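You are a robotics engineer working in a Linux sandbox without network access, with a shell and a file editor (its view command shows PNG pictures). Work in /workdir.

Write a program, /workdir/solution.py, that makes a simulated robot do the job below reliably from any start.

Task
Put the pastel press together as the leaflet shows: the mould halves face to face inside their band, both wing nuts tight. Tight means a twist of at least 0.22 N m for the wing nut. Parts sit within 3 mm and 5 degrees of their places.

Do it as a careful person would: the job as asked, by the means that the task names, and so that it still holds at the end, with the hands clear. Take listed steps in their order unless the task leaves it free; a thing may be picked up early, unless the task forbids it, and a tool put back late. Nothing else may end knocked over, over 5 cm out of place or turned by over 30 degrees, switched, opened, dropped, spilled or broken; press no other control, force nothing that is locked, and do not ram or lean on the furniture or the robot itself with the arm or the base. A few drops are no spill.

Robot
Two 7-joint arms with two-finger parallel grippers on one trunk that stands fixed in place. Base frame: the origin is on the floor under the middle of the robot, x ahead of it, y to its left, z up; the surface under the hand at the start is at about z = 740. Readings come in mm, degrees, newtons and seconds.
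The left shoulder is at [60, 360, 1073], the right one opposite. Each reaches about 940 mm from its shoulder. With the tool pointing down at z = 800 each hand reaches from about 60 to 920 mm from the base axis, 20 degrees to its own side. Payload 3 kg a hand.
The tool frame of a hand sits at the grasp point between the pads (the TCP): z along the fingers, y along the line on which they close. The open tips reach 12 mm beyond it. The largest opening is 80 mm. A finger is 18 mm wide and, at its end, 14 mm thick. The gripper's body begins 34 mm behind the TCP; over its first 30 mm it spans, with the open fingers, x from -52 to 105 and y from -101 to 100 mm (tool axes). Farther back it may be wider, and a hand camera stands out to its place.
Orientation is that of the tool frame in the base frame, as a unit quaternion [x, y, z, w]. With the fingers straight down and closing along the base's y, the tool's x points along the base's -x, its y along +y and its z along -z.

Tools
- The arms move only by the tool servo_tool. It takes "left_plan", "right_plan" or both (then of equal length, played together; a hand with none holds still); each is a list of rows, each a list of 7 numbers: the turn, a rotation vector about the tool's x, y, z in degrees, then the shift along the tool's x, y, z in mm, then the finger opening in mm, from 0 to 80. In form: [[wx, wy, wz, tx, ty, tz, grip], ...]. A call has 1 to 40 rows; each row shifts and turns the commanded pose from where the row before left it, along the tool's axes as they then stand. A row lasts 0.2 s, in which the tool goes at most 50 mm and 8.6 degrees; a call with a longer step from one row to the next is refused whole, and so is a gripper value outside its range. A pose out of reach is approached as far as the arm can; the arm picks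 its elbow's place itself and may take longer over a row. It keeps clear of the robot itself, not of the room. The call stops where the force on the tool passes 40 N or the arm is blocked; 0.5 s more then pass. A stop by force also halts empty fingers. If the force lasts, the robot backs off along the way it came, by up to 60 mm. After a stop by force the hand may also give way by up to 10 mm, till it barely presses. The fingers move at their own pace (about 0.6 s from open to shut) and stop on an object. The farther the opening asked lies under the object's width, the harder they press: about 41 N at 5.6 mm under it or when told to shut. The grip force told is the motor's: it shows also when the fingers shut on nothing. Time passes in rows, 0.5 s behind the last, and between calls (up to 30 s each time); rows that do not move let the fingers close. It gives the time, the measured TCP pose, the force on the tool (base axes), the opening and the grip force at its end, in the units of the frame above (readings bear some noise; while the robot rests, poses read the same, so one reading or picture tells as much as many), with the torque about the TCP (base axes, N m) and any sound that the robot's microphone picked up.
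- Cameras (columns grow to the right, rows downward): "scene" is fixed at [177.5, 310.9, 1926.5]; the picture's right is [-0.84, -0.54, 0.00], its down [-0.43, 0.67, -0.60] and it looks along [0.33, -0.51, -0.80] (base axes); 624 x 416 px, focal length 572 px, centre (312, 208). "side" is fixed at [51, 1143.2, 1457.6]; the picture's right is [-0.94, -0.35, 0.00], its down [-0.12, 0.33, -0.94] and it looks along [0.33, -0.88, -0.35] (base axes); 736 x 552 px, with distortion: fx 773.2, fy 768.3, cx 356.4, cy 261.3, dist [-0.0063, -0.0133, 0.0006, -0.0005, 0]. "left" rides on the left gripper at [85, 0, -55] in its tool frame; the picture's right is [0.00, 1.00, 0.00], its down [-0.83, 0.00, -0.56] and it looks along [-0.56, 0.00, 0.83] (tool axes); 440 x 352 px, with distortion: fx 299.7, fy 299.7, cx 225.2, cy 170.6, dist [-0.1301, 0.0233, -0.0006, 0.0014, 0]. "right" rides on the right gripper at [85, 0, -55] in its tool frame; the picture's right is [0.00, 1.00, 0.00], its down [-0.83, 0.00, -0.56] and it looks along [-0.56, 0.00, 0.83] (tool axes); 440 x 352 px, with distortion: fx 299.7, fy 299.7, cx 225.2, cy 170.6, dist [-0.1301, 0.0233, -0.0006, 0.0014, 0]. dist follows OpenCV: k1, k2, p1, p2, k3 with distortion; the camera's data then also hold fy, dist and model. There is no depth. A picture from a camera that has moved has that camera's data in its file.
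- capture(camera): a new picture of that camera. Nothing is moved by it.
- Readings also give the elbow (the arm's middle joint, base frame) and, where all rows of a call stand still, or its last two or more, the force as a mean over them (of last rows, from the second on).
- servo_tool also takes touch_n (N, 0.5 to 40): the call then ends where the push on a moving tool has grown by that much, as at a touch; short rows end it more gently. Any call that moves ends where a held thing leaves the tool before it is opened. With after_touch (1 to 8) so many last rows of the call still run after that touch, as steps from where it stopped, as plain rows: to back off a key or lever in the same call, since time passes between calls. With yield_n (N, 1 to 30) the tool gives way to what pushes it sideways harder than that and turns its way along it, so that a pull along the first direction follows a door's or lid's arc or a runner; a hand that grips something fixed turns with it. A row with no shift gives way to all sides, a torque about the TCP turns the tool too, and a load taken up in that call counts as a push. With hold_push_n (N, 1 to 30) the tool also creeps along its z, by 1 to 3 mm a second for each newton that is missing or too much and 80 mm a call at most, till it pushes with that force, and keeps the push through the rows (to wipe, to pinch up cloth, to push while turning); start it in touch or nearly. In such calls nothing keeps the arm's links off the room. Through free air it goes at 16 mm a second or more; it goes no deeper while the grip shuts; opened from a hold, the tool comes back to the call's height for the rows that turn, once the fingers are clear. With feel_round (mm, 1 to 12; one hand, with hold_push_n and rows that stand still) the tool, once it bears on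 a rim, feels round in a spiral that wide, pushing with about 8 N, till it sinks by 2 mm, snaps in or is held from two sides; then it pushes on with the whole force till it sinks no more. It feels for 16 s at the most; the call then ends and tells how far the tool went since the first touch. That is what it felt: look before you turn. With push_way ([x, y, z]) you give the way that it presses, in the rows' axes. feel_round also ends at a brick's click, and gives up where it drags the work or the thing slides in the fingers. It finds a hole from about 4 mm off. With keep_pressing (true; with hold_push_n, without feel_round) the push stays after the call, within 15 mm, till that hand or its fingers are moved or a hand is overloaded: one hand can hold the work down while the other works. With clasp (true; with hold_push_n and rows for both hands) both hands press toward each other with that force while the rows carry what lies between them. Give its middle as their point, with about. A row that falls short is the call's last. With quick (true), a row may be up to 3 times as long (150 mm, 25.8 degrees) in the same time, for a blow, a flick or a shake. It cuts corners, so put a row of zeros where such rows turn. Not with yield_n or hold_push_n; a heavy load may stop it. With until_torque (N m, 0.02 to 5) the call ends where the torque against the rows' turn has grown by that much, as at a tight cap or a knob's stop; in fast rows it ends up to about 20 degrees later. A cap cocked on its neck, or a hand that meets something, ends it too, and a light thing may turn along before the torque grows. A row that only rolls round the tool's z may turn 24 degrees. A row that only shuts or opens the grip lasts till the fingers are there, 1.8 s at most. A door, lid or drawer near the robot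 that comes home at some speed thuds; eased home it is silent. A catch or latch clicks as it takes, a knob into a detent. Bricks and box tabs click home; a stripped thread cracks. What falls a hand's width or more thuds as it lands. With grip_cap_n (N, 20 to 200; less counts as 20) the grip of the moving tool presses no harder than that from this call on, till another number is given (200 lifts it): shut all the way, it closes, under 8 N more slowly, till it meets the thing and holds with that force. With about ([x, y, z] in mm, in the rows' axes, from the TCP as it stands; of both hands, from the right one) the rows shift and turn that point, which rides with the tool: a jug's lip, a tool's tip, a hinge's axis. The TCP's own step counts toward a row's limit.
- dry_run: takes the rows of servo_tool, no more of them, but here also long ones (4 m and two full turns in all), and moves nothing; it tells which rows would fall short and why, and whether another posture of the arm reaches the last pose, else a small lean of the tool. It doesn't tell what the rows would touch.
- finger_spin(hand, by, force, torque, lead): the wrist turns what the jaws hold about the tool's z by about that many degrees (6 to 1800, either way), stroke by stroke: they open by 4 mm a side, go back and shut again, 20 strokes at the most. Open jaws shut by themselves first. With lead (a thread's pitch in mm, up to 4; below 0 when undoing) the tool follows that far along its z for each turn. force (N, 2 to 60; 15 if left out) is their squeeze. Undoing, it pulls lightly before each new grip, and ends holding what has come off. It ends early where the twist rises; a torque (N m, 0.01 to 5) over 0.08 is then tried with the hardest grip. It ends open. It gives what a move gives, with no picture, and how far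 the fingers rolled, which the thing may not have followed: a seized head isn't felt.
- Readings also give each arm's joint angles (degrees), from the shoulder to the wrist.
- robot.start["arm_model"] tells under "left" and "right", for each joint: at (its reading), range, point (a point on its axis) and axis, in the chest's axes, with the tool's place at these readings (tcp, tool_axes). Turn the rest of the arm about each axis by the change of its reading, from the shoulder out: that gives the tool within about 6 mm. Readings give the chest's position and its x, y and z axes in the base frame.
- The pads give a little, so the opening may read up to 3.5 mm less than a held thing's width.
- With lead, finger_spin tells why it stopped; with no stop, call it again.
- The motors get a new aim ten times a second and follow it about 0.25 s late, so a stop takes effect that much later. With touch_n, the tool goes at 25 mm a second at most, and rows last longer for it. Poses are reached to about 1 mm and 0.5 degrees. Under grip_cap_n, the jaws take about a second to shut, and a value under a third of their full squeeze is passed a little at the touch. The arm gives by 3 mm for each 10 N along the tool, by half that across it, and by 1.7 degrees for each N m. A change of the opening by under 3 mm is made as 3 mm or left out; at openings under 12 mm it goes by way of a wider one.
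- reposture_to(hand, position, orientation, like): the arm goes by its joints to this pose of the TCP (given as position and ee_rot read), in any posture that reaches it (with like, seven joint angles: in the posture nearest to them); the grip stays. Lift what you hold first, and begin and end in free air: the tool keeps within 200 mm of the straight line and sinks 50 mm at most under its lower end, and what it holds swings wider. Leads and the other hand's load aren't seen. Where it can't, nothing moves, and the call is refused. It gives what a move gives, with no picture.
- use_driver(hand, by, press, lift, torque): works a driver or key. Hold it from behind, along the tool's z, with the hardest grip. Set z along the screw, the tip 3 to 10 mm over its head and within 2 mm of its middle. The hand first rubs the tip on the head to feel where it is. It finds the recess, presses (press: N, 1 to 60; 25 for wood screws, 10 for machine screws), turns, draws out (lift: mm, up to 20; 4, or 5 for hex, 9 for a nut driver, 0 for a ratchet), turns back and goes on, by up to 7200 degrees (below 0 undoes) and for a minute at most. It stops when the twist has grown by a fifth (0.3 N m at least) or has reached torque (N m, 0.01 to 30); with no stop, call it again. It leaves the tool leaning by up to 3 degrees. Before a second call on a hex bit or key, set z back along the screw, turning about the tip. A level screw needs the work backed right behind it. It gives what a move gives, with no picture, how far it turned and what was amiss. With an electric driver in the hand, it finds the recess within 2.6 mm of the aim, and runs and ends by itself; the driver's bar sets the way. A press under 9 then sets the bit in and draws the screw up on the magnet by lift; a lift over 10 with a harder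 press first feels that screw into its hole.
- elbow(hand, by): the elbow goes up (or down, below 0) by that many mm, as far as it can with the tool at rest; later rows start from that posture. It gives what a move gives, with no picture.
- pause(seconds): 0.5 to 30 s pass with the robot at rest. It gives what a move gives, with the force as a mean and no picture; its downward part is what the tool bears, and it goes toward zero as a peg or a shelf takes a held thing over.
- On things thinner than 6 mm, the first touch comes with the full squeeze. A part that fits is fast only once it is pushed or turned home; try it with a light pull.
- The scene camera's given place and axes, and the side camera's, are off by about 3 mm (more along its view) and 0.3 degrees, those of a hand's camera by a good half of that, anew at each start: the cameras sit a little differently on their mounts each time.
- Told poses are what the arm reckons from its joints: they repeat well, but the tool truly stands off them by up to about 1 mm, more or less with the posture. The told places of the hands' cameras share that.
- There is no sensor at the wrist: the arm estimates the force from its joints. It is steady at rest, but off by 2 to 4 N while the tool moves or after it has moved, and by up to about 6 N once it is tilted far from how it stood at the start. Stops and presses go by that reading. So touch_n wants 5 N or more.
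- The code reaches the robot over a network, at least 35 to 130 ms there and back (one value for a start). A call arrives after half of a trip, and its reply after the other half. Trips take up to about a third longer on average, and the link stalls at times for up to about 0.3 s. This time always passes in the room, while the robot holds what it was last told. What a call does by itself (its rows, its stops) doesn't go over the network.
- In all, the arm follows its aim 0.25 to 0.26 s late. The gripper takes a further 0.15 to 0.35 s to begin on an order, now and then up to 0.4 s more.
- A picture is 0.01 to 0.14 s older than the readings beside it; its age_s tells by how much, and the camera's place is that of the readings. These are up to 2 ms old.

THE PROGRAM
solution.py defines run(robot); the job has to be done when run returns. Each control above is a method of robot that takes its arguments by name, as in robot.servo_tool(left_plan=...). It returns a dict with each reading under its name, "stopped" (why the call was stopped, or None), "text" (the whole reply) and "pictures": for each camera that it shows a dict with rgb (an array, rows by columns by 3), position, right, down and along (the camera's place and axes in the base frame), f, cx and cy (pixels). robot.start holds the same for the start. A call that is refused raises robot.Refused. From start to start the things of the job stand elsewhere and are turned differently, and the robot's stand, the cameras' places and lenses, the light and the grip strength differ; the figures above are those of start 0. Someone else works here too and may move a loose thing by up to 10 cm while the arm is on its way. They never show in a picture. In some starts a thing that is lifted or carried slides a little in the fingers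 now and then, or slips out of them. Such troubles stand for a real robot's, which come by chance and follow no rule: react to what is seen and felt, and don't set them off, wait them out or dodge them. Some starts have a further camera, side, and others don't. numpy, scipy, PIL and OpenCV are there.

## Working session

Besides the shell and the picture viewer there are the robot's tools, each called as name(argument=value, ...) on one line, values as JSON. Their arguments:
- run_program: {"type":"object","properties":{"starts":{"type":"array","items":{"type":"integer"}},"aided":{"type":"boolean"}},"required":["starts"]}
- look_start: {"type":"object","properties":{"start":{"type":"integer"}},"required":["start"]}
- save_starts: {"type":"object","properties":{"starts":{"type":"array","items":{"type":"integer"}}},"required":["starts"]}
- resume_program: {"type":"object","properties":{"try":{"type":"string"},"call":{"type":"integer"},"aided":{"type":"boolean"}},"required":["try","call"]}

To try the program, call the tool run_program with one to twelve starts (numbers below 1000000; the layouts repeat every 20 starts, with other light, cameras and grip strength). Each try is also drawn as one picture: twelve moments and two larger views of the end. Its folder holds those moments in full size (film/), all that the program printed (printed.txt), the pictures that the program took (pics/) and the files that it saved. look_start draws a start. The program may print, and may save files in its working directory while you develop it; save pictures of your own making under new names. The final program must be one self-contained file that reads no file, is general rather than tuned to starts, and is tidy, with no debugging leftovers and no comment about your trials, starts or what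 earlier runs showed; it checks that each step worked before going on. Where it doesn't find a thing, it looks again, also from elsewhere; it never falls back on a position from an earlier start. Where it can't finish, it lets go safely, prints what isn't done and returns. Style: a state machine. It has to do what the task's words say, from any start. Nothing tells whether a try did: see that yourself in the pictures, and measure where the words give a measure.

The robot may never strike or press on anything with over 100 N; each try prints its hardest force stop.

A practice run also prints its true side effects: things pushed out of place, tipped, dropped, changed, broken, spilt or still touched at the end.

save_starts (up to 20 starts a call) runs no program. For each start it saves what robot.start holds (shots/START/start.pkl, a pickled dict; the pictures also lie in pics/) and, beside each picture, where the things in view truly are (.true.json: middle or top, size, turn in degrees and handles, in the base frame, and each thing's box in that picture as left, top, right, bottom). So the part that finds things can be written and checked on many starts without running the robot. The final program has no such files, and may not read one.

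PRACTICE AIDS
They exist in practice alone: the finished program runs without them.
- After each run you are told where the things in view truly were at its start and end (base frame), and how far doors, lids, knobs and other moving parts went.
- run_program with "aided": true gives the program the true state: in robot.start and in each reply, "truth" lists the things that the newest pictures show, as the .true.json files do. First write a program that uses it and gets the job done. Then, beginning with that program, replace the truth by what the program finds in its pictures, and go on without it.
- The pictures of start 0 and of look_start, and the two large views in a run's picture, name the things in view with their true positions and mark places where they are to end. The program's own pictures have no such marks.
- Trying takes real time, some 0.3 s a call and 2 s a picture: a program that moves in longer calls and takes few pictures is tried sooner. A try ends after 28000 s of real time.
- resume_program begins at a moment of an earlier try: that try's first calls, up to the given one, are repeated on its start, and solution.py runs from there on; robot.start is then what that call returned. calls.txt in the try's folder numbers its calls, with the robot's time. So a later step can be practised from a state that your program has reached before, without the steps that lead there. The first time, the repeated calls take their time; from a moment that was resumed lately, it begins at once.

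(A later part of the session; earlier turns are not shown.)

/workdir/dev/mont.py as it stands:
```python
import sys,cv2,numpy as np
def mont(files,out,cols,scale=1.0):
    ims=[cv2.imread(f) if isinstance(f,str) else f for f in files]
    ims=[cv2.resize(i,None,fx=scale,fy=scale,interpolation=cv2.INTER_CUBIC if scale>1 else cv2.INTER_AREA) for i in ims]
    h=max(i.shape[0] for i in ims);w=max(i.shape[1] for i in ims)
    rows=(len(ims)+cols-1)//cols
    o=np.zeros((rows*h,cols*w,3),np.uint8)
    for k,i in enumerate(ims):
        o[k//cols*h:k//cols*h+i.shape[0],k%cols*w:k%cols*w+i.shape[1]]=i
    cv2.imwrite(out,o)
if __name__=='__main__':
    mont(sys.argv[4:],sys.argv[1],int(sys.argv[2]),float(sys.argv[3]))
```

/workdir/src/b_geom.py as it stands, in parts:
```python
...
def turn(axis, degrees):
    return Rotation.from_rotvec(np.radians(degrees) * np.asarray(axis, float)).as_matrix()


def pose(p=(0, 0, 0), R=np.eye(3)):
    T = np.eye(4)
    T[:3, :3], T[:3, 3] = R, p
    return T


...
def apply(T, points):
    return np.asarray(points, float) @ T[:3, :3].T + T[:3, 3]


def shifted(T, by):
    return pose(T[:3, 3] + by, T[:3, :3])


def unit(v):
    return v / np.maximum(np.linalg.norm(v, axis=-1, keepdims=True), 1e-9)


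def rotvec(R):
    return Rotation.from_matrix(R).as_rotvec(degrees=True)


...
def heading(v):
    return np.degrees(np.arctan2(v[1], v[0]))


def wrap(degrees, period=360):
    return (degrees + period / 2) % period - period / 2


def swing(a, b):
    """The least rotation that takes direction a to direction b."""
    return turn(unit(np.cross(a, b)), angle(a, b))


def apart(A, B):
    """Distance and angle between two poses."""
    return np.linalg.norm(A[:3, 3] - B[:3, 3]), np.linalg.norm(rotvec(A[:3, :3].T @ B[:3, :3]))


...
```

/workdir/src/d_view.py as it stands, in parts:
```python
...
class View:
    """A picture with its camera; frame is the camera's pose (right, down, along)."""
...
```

View /workdir/tmp/m1.png

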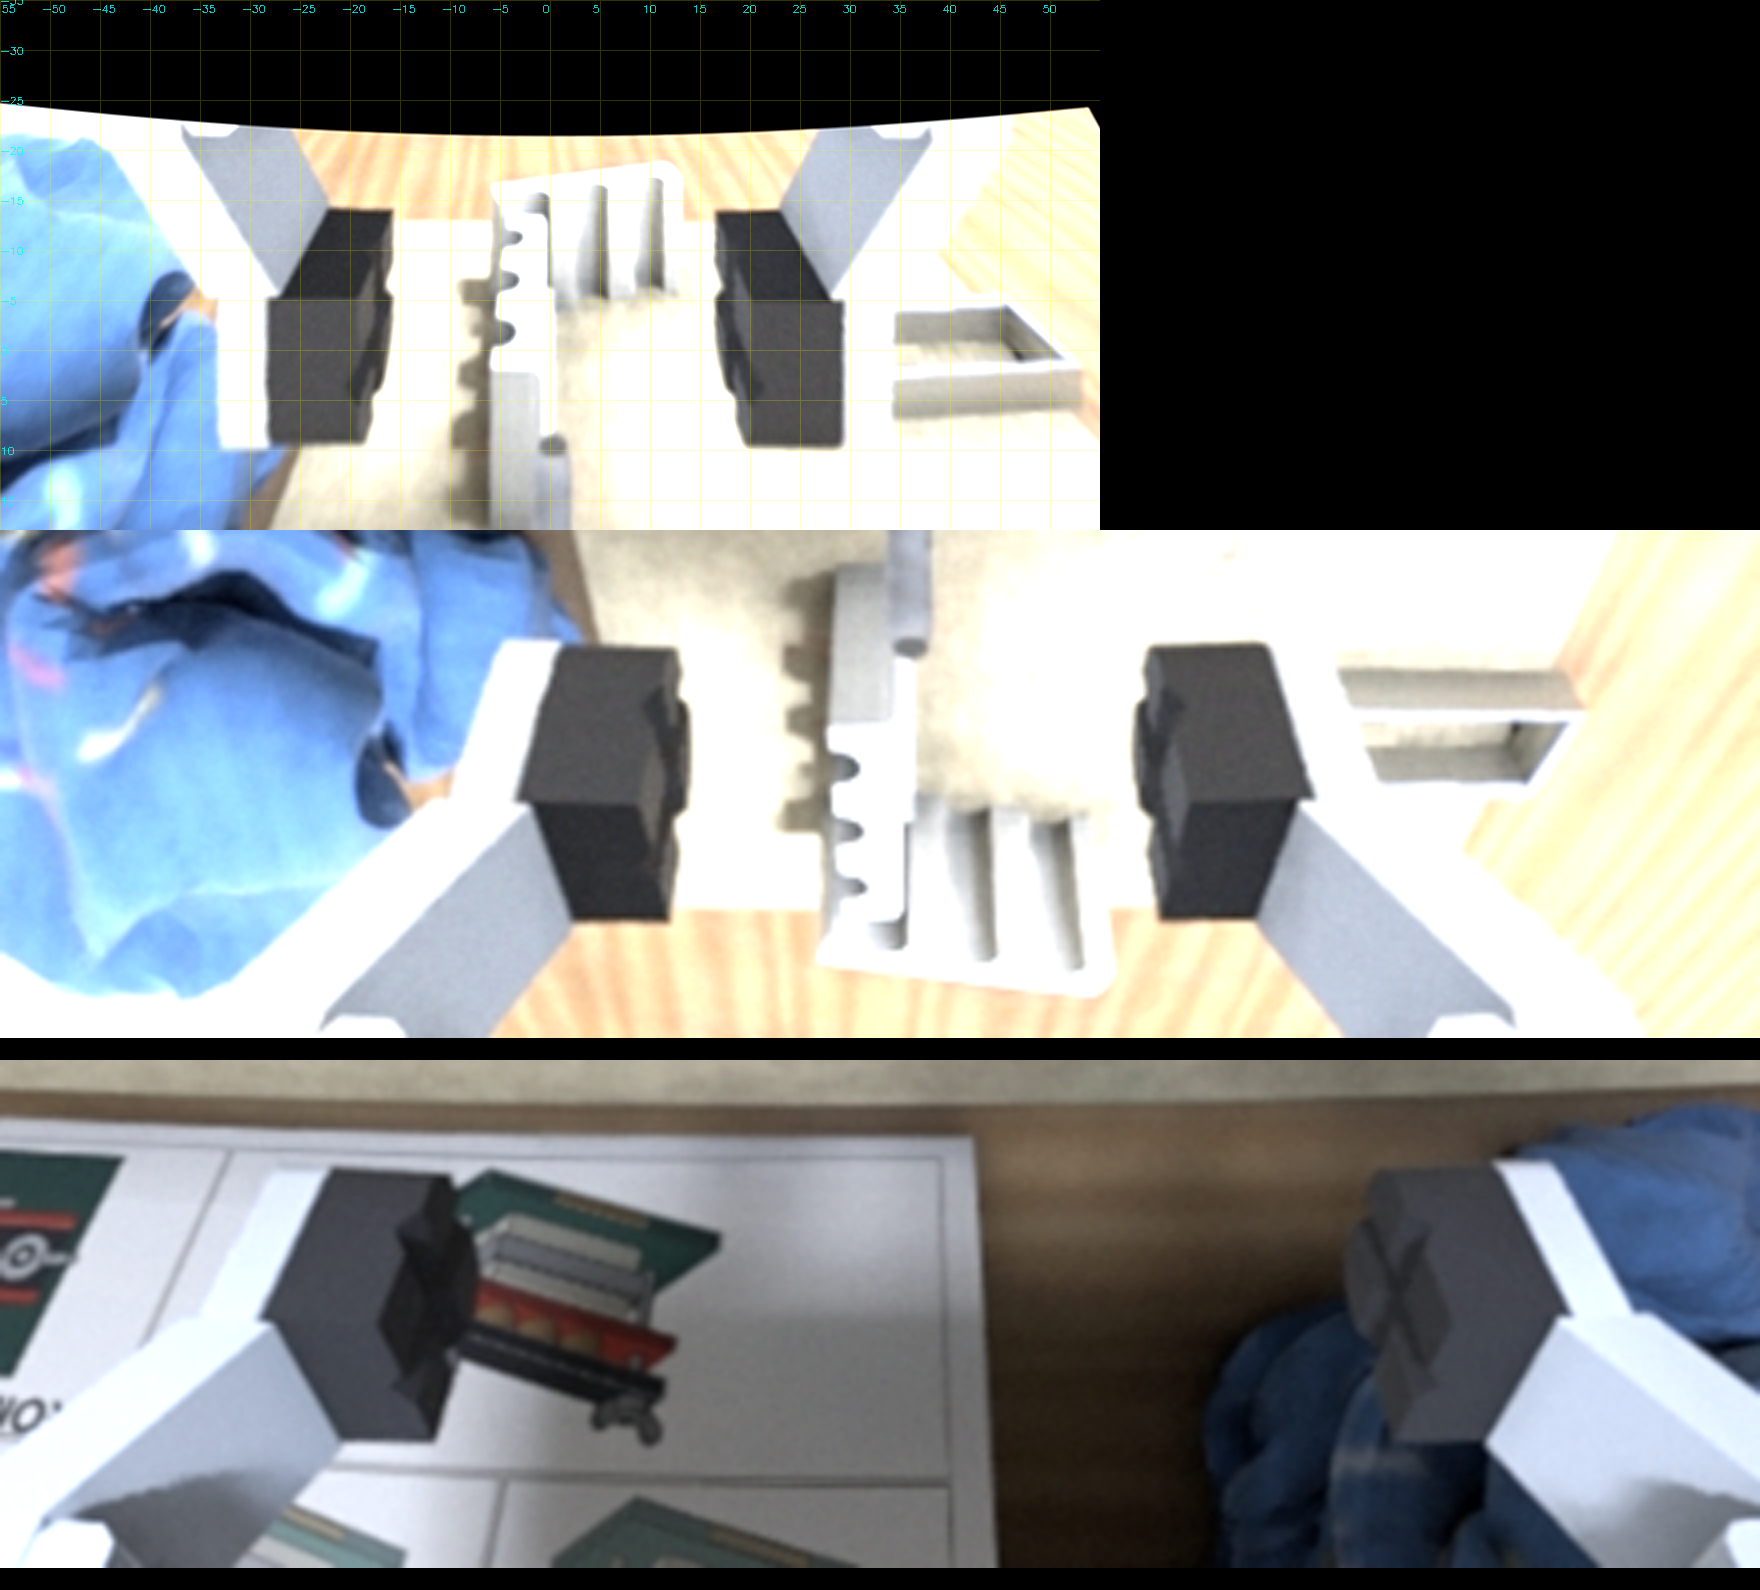

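```bash
cd /workdir; cat > src/f_arm.py <<'E'

# ---------------------------------------------------------------------------------- arms

DOWN = np.diag([-1.0, 1.0, -1.0])


def downward(yaw, lean=(0, 0, 0)):
    """Tool axes: fingers down, turned about the vertical, then leaned by a rotation vector."""
    return turn(lean, 1) @ turn(Z, yaw) @ DOWN


def yaw_and_lean(R):
    leaned = swing(-Z, R[:, 2])
    return heading((leaned.T @ R @ DOWN)[:, 0]), rotvec(leaned)


def between(A, B, winding=0, step=35.0, turn_step=7.5):
    """Tool poses on the straight way from A to B; winding adds whole turns of yaw."""
    (yaw0, lean0), (yaw1, lean1) = yaw_and_lean(A[:3, :3]), yaw_and_lean(B[:3, :3])
    spin, way = wrap(yaw1 - yaw0) + 360 * winding, B[:3, 3] - A[:3, 3]
    swept = abs(spin) + np.linalg.norm(lean1 - lean0)
    n = int(max(1, np.ceil(np.linalg.norm(way) / step), np.ceil(swept / turn_step)))
    return [pose(A[:3, 3] + s * way, downward(yaw0 + s * spin, lean0 + s * (lean1 - lean0)))
            for s in np.arange(1, n + 1) / n]


class Kinematics:
    """One arm's joints, to tell beforehand which poses and paths it can follow."""

    def __init__(self, start, side):
        model = start["arm_model"][side]
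        chest = pose(start["chest position"], np.array(start["chest axes"]).T)
        self.zero, self.limits = np.array(model["at"]), np.array(model["range"])
        self.points = apply(chest, model["point"])
        self.axes = unit(np.array(model["axis"]) @ chest[:3, :3].T)
        axes = Rotation.from_matrix(np.array(model["tool_axes"]).T).as_matrix()
        self.tool = chest @ pose(model["tcp"], axes)
        self.shoulder = self.points[0]

    def forward(self, q):
        """The tool's pose, its Jacobian and the joints' places."""
        turns = Rotation.from_rotvec(self.axes * np.radians(q - self.zero)[:, None]).as_matrix()
        R, p, axes, points = np.eye(3), np.zeros(3), [], []
        for axis, point, Q in zip(self.axes, self.points, turns):
            axes.append(R @ axis)
            points.append(R @ point + p)
            R, p = R @ Q, p + R @ (point - Q @ point)
        T, axes, points = pose(p, R) @ self.tool, np.array(axes), np.array(points)
        return T, np.hstack([np.radians(np.cross(axes, T[:3, 3] - points)), 5 * axes]).T, points

    def solve(self, T, q, rounds=6):
        """Joint angles near q that reach the pose, or None."""
        for _ in range(rounds):
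            now, J, points = self.forward(q)
            miss = np.concatenate([T[:3, 3] - now[:3, 3], 5 * rotvec(T[:3, :3] @ now[:3, :3].T)])
            if np.linalg.norm(miss) < 1:
                stretch = np.linalg.norm(points[4] - self.shoulder)
                return q if stretch < 712 and q[3] > 30 else None
            step = J.T @ np.linalg.solve(J @ J.T + 0.02 * np.eye(6), miss)
            q = q + step * min(1, 25 / np.abs(step).max())
        return None

    def sound(self, q):
        """Whether a posture keeps off the joints' ends and off the stretched wrist."""
        if q is None:
            return False
        free = np.all((q > self.limits[:, 0] + 5) & (q < self.limits[:, 1] - 5))
        return bool(free and q[5] > 12 and abs(q[4]) < 110 and abs(q[2]) < 70)

    def posture(self, T):
        """The elbow-up posture that reaches the pose, or None."""
        wrist = T[:3, 3] - 207 * T[:3, 2] - self.shoulder
        if np.linalg.norm(wrist) > 805:
            return None
        q = np.array([heading(wrist) * np.sign(self.axes[0, 2]), 25, 0, 100, 0, 55, 0.0])
        now, J, _ = self.forward(q)
        spin = yaw_and_lean(T[:3, :3])[0] - yaw_and_lean(now[:3, :3])[0]
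        q[6] = spin * np.sign(J[5, 6])
        q = self.solve(T, q, 16)
        if q is not None:
            middle = self.limits[6].mean()
            q[6] = middle + wrap(q[6] - middle)
        return q if self.sound(q) else None

    def follow(self, path, q):
        """The posture at the path's end, or None where the arm can't follow it."""
        for T in path:
            q = self.solve(T, q)
            if q is None or np.any((q < self.limits[:, 0] + 2) | (q > self.limits[:, 1] - 2)):
                return None
        return q

E
cat > dev/arm0.py <<'E'
import pickle
class Arm:
    def __init__(self, robot, side):
        self.robot, self.side = robot, side
        self.kin = Kinematics(robot.start, side)
        self.take(robot.start)
        self.aim, self.grip = self.kin.tool.copy(), 80.0
        self.told_mount = inv(self.kin.tool) @ View(robot.start["pictures"][side]).frame
        self.mount = self.told_mount
    def take(self, reply):
        def read(name):
            return np.array(reply[f"{self.side}_{name}"], float)
        self.tool = pose(read("position"), Rotation.from_quat(read("ee_rot")).as_matrix())
        self.force, self.gap, self.joints = read("ft_force"), float(read("finger_gap")), read("joint angles")
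        self.reply = reply
    def servo(self, path, **options):
        for k in range(0, len(path), 40):
            rows = []
            for T in path[k:k + 40]:
                step = inv(self.aim) @ T
                rows.append([*map(float, rotvec(step[:3, :3])), *map(float, step[:3, 3]), float(self.grip)])
                self.aim = T
            self.take(self.robot.servo_tool(**{self.side + "_plan": rows}, **options))
            if self.reply["stopped"] or apart(self.aim, self.tool)[0] > 3:
                self.aim = self.tool
                return False
        return True
    def go(self, T, clear=None):
        for winding in (0, 1, -1):
            if clear:
                A = shifted(self.aim, Z * max(0, clear - self.aim[2, 3])); B = shifted(T, Z * max(0, clear - T[2, 3]))
                path = between(self.aim, A) + between(A, B, winding) + between(B, T)
            else:
                path = between(self.aim, T, winding)
            q = self.kin.follow(path, self.joints)
            if q is not None:
                ok = self.servo(path + [T])
                print(self.side, 'go', T[:3, 3].round(), ok, 'err %.1f %.2f' % apart(T, self.tool), 'q', self.joints, 'pred', q.round())
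                return ok
        print('NO PATH', T[:3, 3].round()); return False
    def shot(self, name):
        r = self.robot.capture(camera=self.side); pic = r['pictures'][self.side]
        tool = View(pic).frame @ inv(self.told_mount)
        pickle.dump(dict(pic=pic, tool=tool, gap=self.gap, side=self.side, truth=r.get('truth'), mount=self.told_mount, read=self.tool), open(name + '.pkl', 'wb'))
        return r
    def camera_pose(self, eye, yaw, pitch):
        R = downward(yaw, turn(Z, yaw) @ Y * -pitch)
        return pose(np.array(eye) - R @ self.mount[:3, 3], R)
E
cat > dev/ex5.py <<'E'
def run(robot):
    L=Arm(robot,'left');A=Arm(robot,'right')
    th=robot.capture(camera='scene')['truth']+robot.start['truth']
    b=np.array([t['centre'] for t in th if t['name']=='press board'][0])+[60,0,0]
    bx,by=b[:2]
    A.go(pose([480,-480,1030],downward(0)))
    n=0
    for e in ([bx-190,by+330,1060],[bx-190,by+190,1060],[bx-70,by+330,1060]):
        for pitch in (-20,-15,-10,-5,0,5,10):
            T=L.camera_pose(e,0,pitch)
            if L.kin.posture(T) is not None: break
        L.go(T);L.shot(f's{n}');n+=1
    L.go(pose([420,300,1030],downward(0)))
    for e in ([bx-190,by+20,1060],[bx-190,by-170,1060],[bx-190,by-360,1060],[bx-70,by-360,1060],[bx-70,by-130,1060]):
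        for pitch in (-20,-15,-10,-5,0,5,10):
            T=A.camera_pose(e,0,pitch)
            if A.kin.posture(T) is not None: break
        A.go(T);A.shot(f's{n}');n+=1
    for k,(e,yaw) in enumerate([([bx-110,by,1010],0),([bx,by-130,1000],90),([bx,by+130,1000],-90)]):
        T=A.camera_pose(e,yaw,0)
        A.go(T);A.shot(f'b{k}')
E
cat src/[abdf]_*.py dev/arm0.py dev/ex5.py > solution.py
```

```text
(no output)
```

run_program(starts=[3,14], aided=true)

```text
start 3: the program ran to its end; ended at 35 s after 25 calls; force stops 0; side effects: none; picture: runs/007_start3/film.png
truly, at the start (base frame, mm): mould half middle [820.0, 41.0, 781.0], turned 39.0 degrees; mould half middle [749.0, 20.0, 781.0], turned -90.0 degrees; steel mould band middle [612.0, 7.0, 760.0], turned 148.0 degrees; red plunger guide middle [638.0, -250.0, 764.0], turned -90.0 degrees; beech plunger middle [654.0, -416.0, 776.0], turned -105.0 degrees; beech plunger middle [576.0, -515.0, 776.0], turned -171.0 degrees; beech plunger middle [818.0, -612.0, 776.0], turned -23.0 degrees; black press bar middle [752.0, -516.0, 758.0], turned -78.0 degrees; wing nut middle [547.0, -327.0, 749.0], turned -179.0 degrees; wing nut middle [714.0, -636.0, 751.0], turned 169.0 degrees; press board middle [723.0, -250.0, 752.0], turned -90.0 degrees; press bed middle [783.0, -250.0, 812.0], turned -90.0 degrees
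truly, at the end (base frame, mm): mould half middle [820.0, 41.0, 781.0], turned 39.0 degrees; mould half middle [749.0, 20.0, 781.0], turned -90.0 degrees; steel mould band middle [612.0, 7.0, 760.0], turned 148.0 degrees; red plunger guide middle [638.0, -250.0, 764.0], turned -90.0 degrees; beech plunger middle [654.0, -416.0, 776.0], turned -105.0 degrees; beech plunger middle [576.0, -515.0, 776.0], turned -171.0 degrees; beech plunger middle [818.0, -612.0, 776.0], turned -23.0 degrees; black press bar middle [752.0, -516.0, 758.0], turned -78.0 degrees; wing nut middle [547.0, -327.0, 749.0], turned -179.0 degrees; wing nut middle [714.0, -636.0, 751.0], turned 169.0 degrees; press bed middle [783.0, -250.0, 812.0], turned -90.0 degrees; press board middle [723.0, -250.0, 752.0], turned -90.0 degrees; blue painting t-shirt middle [1003.0, -72.0, 784.0], its own corners (two of the hem, then the upper outer ends) [[1097.0, -64.0, 744.0], [993.0, -90.0, 742.0], [1084.0, 57.0, 752.0], [1072.0, -132.0, 741.0]], the middle of its top edge [893.0, -40.0, 745.0], 12% lying open; press leaflet middle [997.0, -446.0, 873.0], turned -90.0 degrees
right go [ 480. -480. 1030.] True err 0.9 0.16 q [-10.6 -16.3  -5.4 142.7  -1.8  53.5 -14.6] pred [-11. -16.  -5. 143.  -2.  53. -15.]
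left go [654.  80. 978.] True err 0.4 0.27 q [19.7 36.4  4.5 77.2  5.2 85.  22.2] pred [20. 36.  4. 77.  5. 85. 22.]
left go [661. -60. 984.] True err 0.5 0.07 q [29.6 51.6  6.2 51.1  3.4 89.9 33.6] pred [30. 52.  6. 51.  3. 90. 34.]
left go [ 803.   80. 1012.] True err 0.5 0.22 q [20.8 51.   0.6 50.6 -2.4 73.9 21.7] pred [21. 51.  1. 51. -2. 73. 22.]
left go [ 420.  300. 1030.] True err 0.6 0.28 q [ 12.8 -29.9  -3.3 154.6  -1.8  55.1  10.8] pred [ 13. -30.  -4. 155.  -2.  55.  11.]
right go [ 654. -229.  980.] True err 0.3 0.17 q [ 4.5 27.5  8.2 91.4  0.3 80.9 12.5] pred [ 4. 27.  9. 91.  0. 81. 12.]
right go [ 654. -419.  980.] True err 0.6 0.18 q [-6.6 25.4  1.8 94.3 -2.5 80.3 -3.9] pred [-7. 25.  2. 94. -3. 80. -4.]
right go [ 654. -609.  980.] True err 0.5 0.14 q [-17.5  33.6  -4.2  81.5  -4.8  83.6 -19.9] pred [-18.  34.  -4.  81.  -5.  84. -20.]
right go [ 798. -609. 1006.] True err 0.6 0.16 q [-18.1  51.   -1.2  50.4   0.9  78.6 -18.9] pred [-18.  51.  -1.  50.   1.  79. -19.]
right go [ 781. -379.  986.] True err 0.5 0.13 q [-1.9 50.4  0.9 52.  -0.9 92.4 -1.1] pred [-2. 51.  1. 52. -1. 93. -1.]
right go [ 758. -249.  956.] True err 0.8 0.26 q [ 6.7 34.2  2.8 86.4 -2.  59.4 10. ] pred [ 7. 34.  3. 86. -2. 59. 10.]
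right go [ 782. -295.  946.] True err 0.7 0.20 q [ -7.4  39.8  16.7  80.3 -12.2  61.7 -78.4] pred [ -8.  40.  17.  80. -12.  62. -79.]
right go [ 784. -205.  946.] True err 1.2 0.35 q [ 21.1  42.4 -12.6  75.2   9.3  63.3  97.4] pred [ 21.  43. -12.  75.   9.  64.  97.]

start 14: the program ran to its end; ended at 32 s after 25 calls; force stops 0; side effects: none; picture: runs/007_start14/film.png
truly, at the start (base frame, mm): mould half middle [792.0, 63.0, 781.0], turned -138.0 degrees; mould half middle [675.0, -4.0, 781.0], turned -147.0 degrees; steel mould band middle [556.0, -4.0, 760.0], turned 26.0 degrees; red plunger guide middle [588.0, -300.0, 764.0], turned -90.0 degrees; beech plunger middle [604.0, -419.0, 776.0], turned -157.0 degrees; beech plunger middle [756.0, -617.0, 776.0], turned -108.0 degrees; beech plunger middle [488.0, -646.0, 751.0], turned 96.0 degrees; black press bar middle [682.0, -686.0, 756.0], turned 168.0 degrees; wing nut middle [523.0, -463.0, 760.0], turned 76.0 degrees; wing nut middle [565.0, -695.0, 749.0], turned -116.0 degrees; press board middle [673.0, -300.0, 752.0], turned -90.0 degrees; press bed middle [733.0, -300.0, 812.0], turned -90.0 degrees
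truly, at the end (base frame, mm): mould half middle [792.0, 63.0, 781.0], turned -138.0 degrees; mould half middle [675.0, -4.0, 781.0], turned -147.0 degrees; steel mould band middle [556.0, -4.0, 760.0], turned 26.0 degrees; red plunger guide middle [588.0, -300.0, 764.0], turned -90.0 degrees; beech plunger middle [604.0, -419.0, 776.0], turned -157.0 degrees; beech plunger middle [756.0, -617.0, 776.0], turned -108.0 degrees; beech plunger middle [488.0, -646.0, 751.0], turned 96.0 degrees; black press bar middle [682.0, -686.0, 756.0], turned 168.0 degrees; wing nut middle [523.0, -463.0, 760.0], turned 76.0 degrees; wing nut middle [565.0, -695.0, 749.0], turned -116.0 degrees; press bed middle [733.0, -300.0, 812.0], turned -90.0 degrees; press board middle [673.0, -300.0, 752.0], turned -90.0 degrees; blue painting t-shirt middle [953.0, -122.0, 784.0], its own corners (two of the hem, then the upper outer ends) [[1047.0, -114.0, 744.0], [943.0, -140.0, 742.0], [1034.0, 7.0, 752.0], [1022.0, -182.0, 741.0]], the middle of its top edge [843.0, -90.0, 745.0], 12% lying open; press leaflet middle [941.0, -500.0, 873.0], turned -90.0 degrees
right go [ 480. -480. 1030.] True err 0.6 0.00 q [-10.4 -16.3  -5.6 142.7  -1.9  53.5 -14.6] pred [-10. -16.  -5. 143.  -2.  53. -14.]
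left go [604.  30. 978.] True err 0.3 0.23 q [24.1 31.2  5.3 86.   7.1 80.5 26.9] pred [25. 31.  5. 86.  7. 81. 27.]
left go [ 604. -110.  978.] True err 0.8 0.26 q [33.1 50.6  8.  53.9  6.4 91.4 38.4] pred [33. 51.  8. 53.  6. 92. 38.]
left go [737.  30. 990.] True err 0.6 0.23 q [23.5 55.3  3.2 43.5  1.7 90.2 25.6] pred [23. 55.  3. 43.  2. 90. 25.]
left go [ 420.  300. 1030.] True err 0.7 0.16 q [ 12.8 -29.8  -3.2 154.6  -2.   55.1  11. ] pred [ 13. -30.  -4. 155.  -2.  55.  11.]
right go [ 604. -280.  980.] True err 0.6 0.27 q [  1.4  17.3   6.7 106.7   0.8  76.    8. ] pred [  1.  17.   7. 107.   1.  76.   8.]
right go [ 604. -470.  980.] True err 0.5 0.27 q [ -9.2  18.   -1.2 105.5  -3.3  76.2  -8.8] pred [ -9.  18.  -1. 106.  -3.  76.  -9.]
right go [ 604. -660.  980.] True err 1.1 0.27 q [-20.1  28.6  -7.6  89.8  -5.5  79.7 -25.3] pred [-20.  29.  -7.  90.  -6.  80. -25.]
right go [ 731. -660.  986.] True err 1.0 0.39 q [-20.   55.4  -5.4  43.8  -1.8  95.  -23.7] pred [-20.  55.  -5.  45.  -2.  94. -24.]
right go [ 724. -430.  980.] True err 0.3 0.19 q [-4.5 40.1 -1.4 70.3 -1.1 89.6 -5.6] pred [-4. 40. -1. 71. -1. 89. -6.]
right go [ 708. -300.  956.] True err 1.0 0.34 q [  3.7  24.2   1.8 102.7  -0.8  53.1   6.1] pred [  4.  24.   2. 103.  -1.  53.   6.]
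right go [ 733. -345.  946.] True err 0.6 0.18 q [-11.3  29.6  14.5  96.7  -8.7  54.9 -83.4] pred [-11.  30.  15.  97.  -9.  55. -83.]
right go [ 733. -255.  946.] True err 0.5 0.18 q [ 19.9  30.8 -12.9  94.6   7.9  55.3  94.1] pred [ 20.  31. -13.  94.   8.  56.  94.]
```

```bash
cd /workdir; d=$(ls -d runs/* | tail -1); ls $d $d/pics | head -30 | tr '\n' ' '; cat $d/printed.txt | cut -c1-200; python3 dev/mont.py tmp/m1.png 4 1 $(ls $d/pics/*.png | grep -v -e 000_ -e scene)
```

```text
runs/007_start3: b0.pkl b1.pkl b2.pkl calls.txt film film.png pics printed.txt s0.pkl s1.pkl s2.pkl s3.pkl s4.pkl s5.pkl s6.pkl s7.pkl solution.py  runs/007_start3/pics: 000_left.json 000_left.png 000_right.json 000_right.png 000_scene.json 000_scene.png 000_side.json 000_side.png 001_scene.json 001_scene.png right go [ 480. -480. 1030.] True err 0.9 0.16 q [-10.6 -16.3  -5.4 142.7  -1.8  53.5 -14.6] pred [-11. -16.  -5. 143.  -2.  53. -15.]
left go [654.  80. 978.] True err 0.4 0.27 q [19.7 36.4  4.5 77.2  5.2 85.  22.2] pred [20. 36.  4. 77.  5. 85. 22.]
left go [661. -60. 984.] True err 0.5 0.07 q [29.6 51.6  6.2 51.1  3.4 89.9 33.6] pred [30. 52.  6. 51.  3. 90. 34.]
left go [ 803.   80. 1012.] True err 0.5 0.22 q [20.8 51.   0.6 50.6 -2.4 73.9 21.7] pred [21. 51.  1. 51. -2. 73. 22.]
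left go [ 420.  300. 1030.] True err 0.6 0.28 q [ 12.8 -29.9  -3.3 154.6  -1.8  55.1  10.8] pred [ 13. -30.  -4. 155.  -2.  55.  11.]
right go [ 654. -229.  980.] True err 0.3 0.17 q [ 4.5 27.5  8.2 91.4  0.3 80.9 12.5] pred [ 4. 27.  9. 91.  0. 81. 12.]
right go [ 654. -419.  980.] True err 0.6 0.18 q [-6.6 25.4  1.8 94.3 -2.5 80.3 -3.9] pred [-7. 25.  2. 94. -3. 80. -4.]
right go [ 654. -609.  980.] True err 0.5 0.14 q [-17.5  33.6  -4.2  81.5  -4.8  83.6 -19.9] pred [-18.  34.  -4.  81.  -5.  84. -20.]
right go [ 798. -609. 1006.] True err 0.6 0.16 q [-18.1  51.   -1.2  50.4   0.9  78.6 -18.9] pred [-18.  51.  -1.  50.   1.  79. -19.]
right go [ 781. -379.  986.] True err 0.5 0.13 q [-1.9 50.4  0.9 52.  -0.9 92.4 -1.1] pred [-2. 51.  1. 52. -1. 93. -1.]
right go [ 758. -249.  956.] True err 0.8 0.26 q [ 6.7 34.2  2.8 86.4 -2.  59.4 10. ] pred [ 7. 34.  3. 86. -2. 59. 10.]
right go [ 782. -295.  946.] True err 0.7 0.20 q [ -7.4  39.8  16.7  80.3 -12.2  61.7 -78.4] pred [ -8.  40.  17.  80. -12.  62. -79.]
right go [ 784. -205.  946.] True err 1.2 0.35 q [ 21.1  42.4 -12.6  75.2   9.3  63.3  97.4] pred [ 21.  43. -12.  75.   9.  64.  97.]
```

View /workdir/tmp/m1.png

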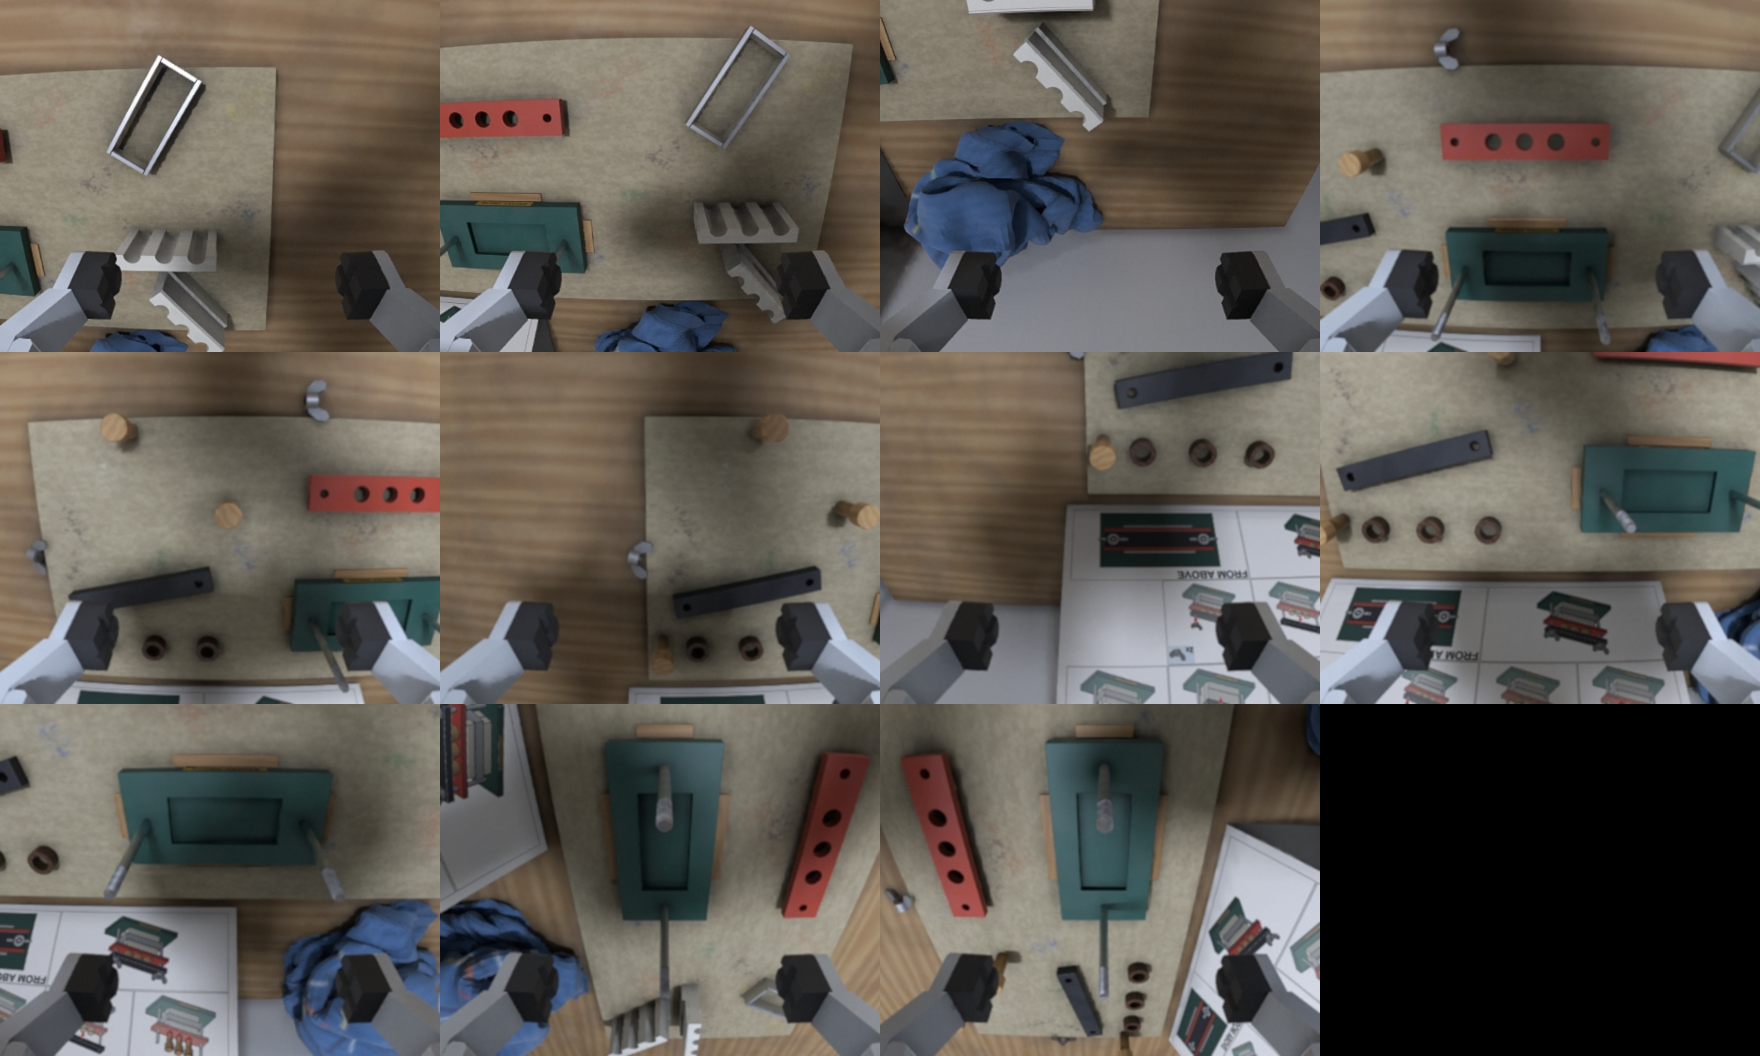

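```bash
cd /workdir; sed -i 's/\[bx-70,by+330,1060\]/[bx-135,by+370,1060]/; s/\[bx-70,by-360,1060\],\[bx-70,by-130,1060\]/[bx-110,by-400,1060],[bx-100,by-130,1060]/' dev/ex5.py; sed -i "s/^                print(self.side, 'go'.*$//" dev/arm0.py; cat src/[abdf]_*.py dev/arm0.py dev/ex5.py > solution.py
```

```text
(no output)
```

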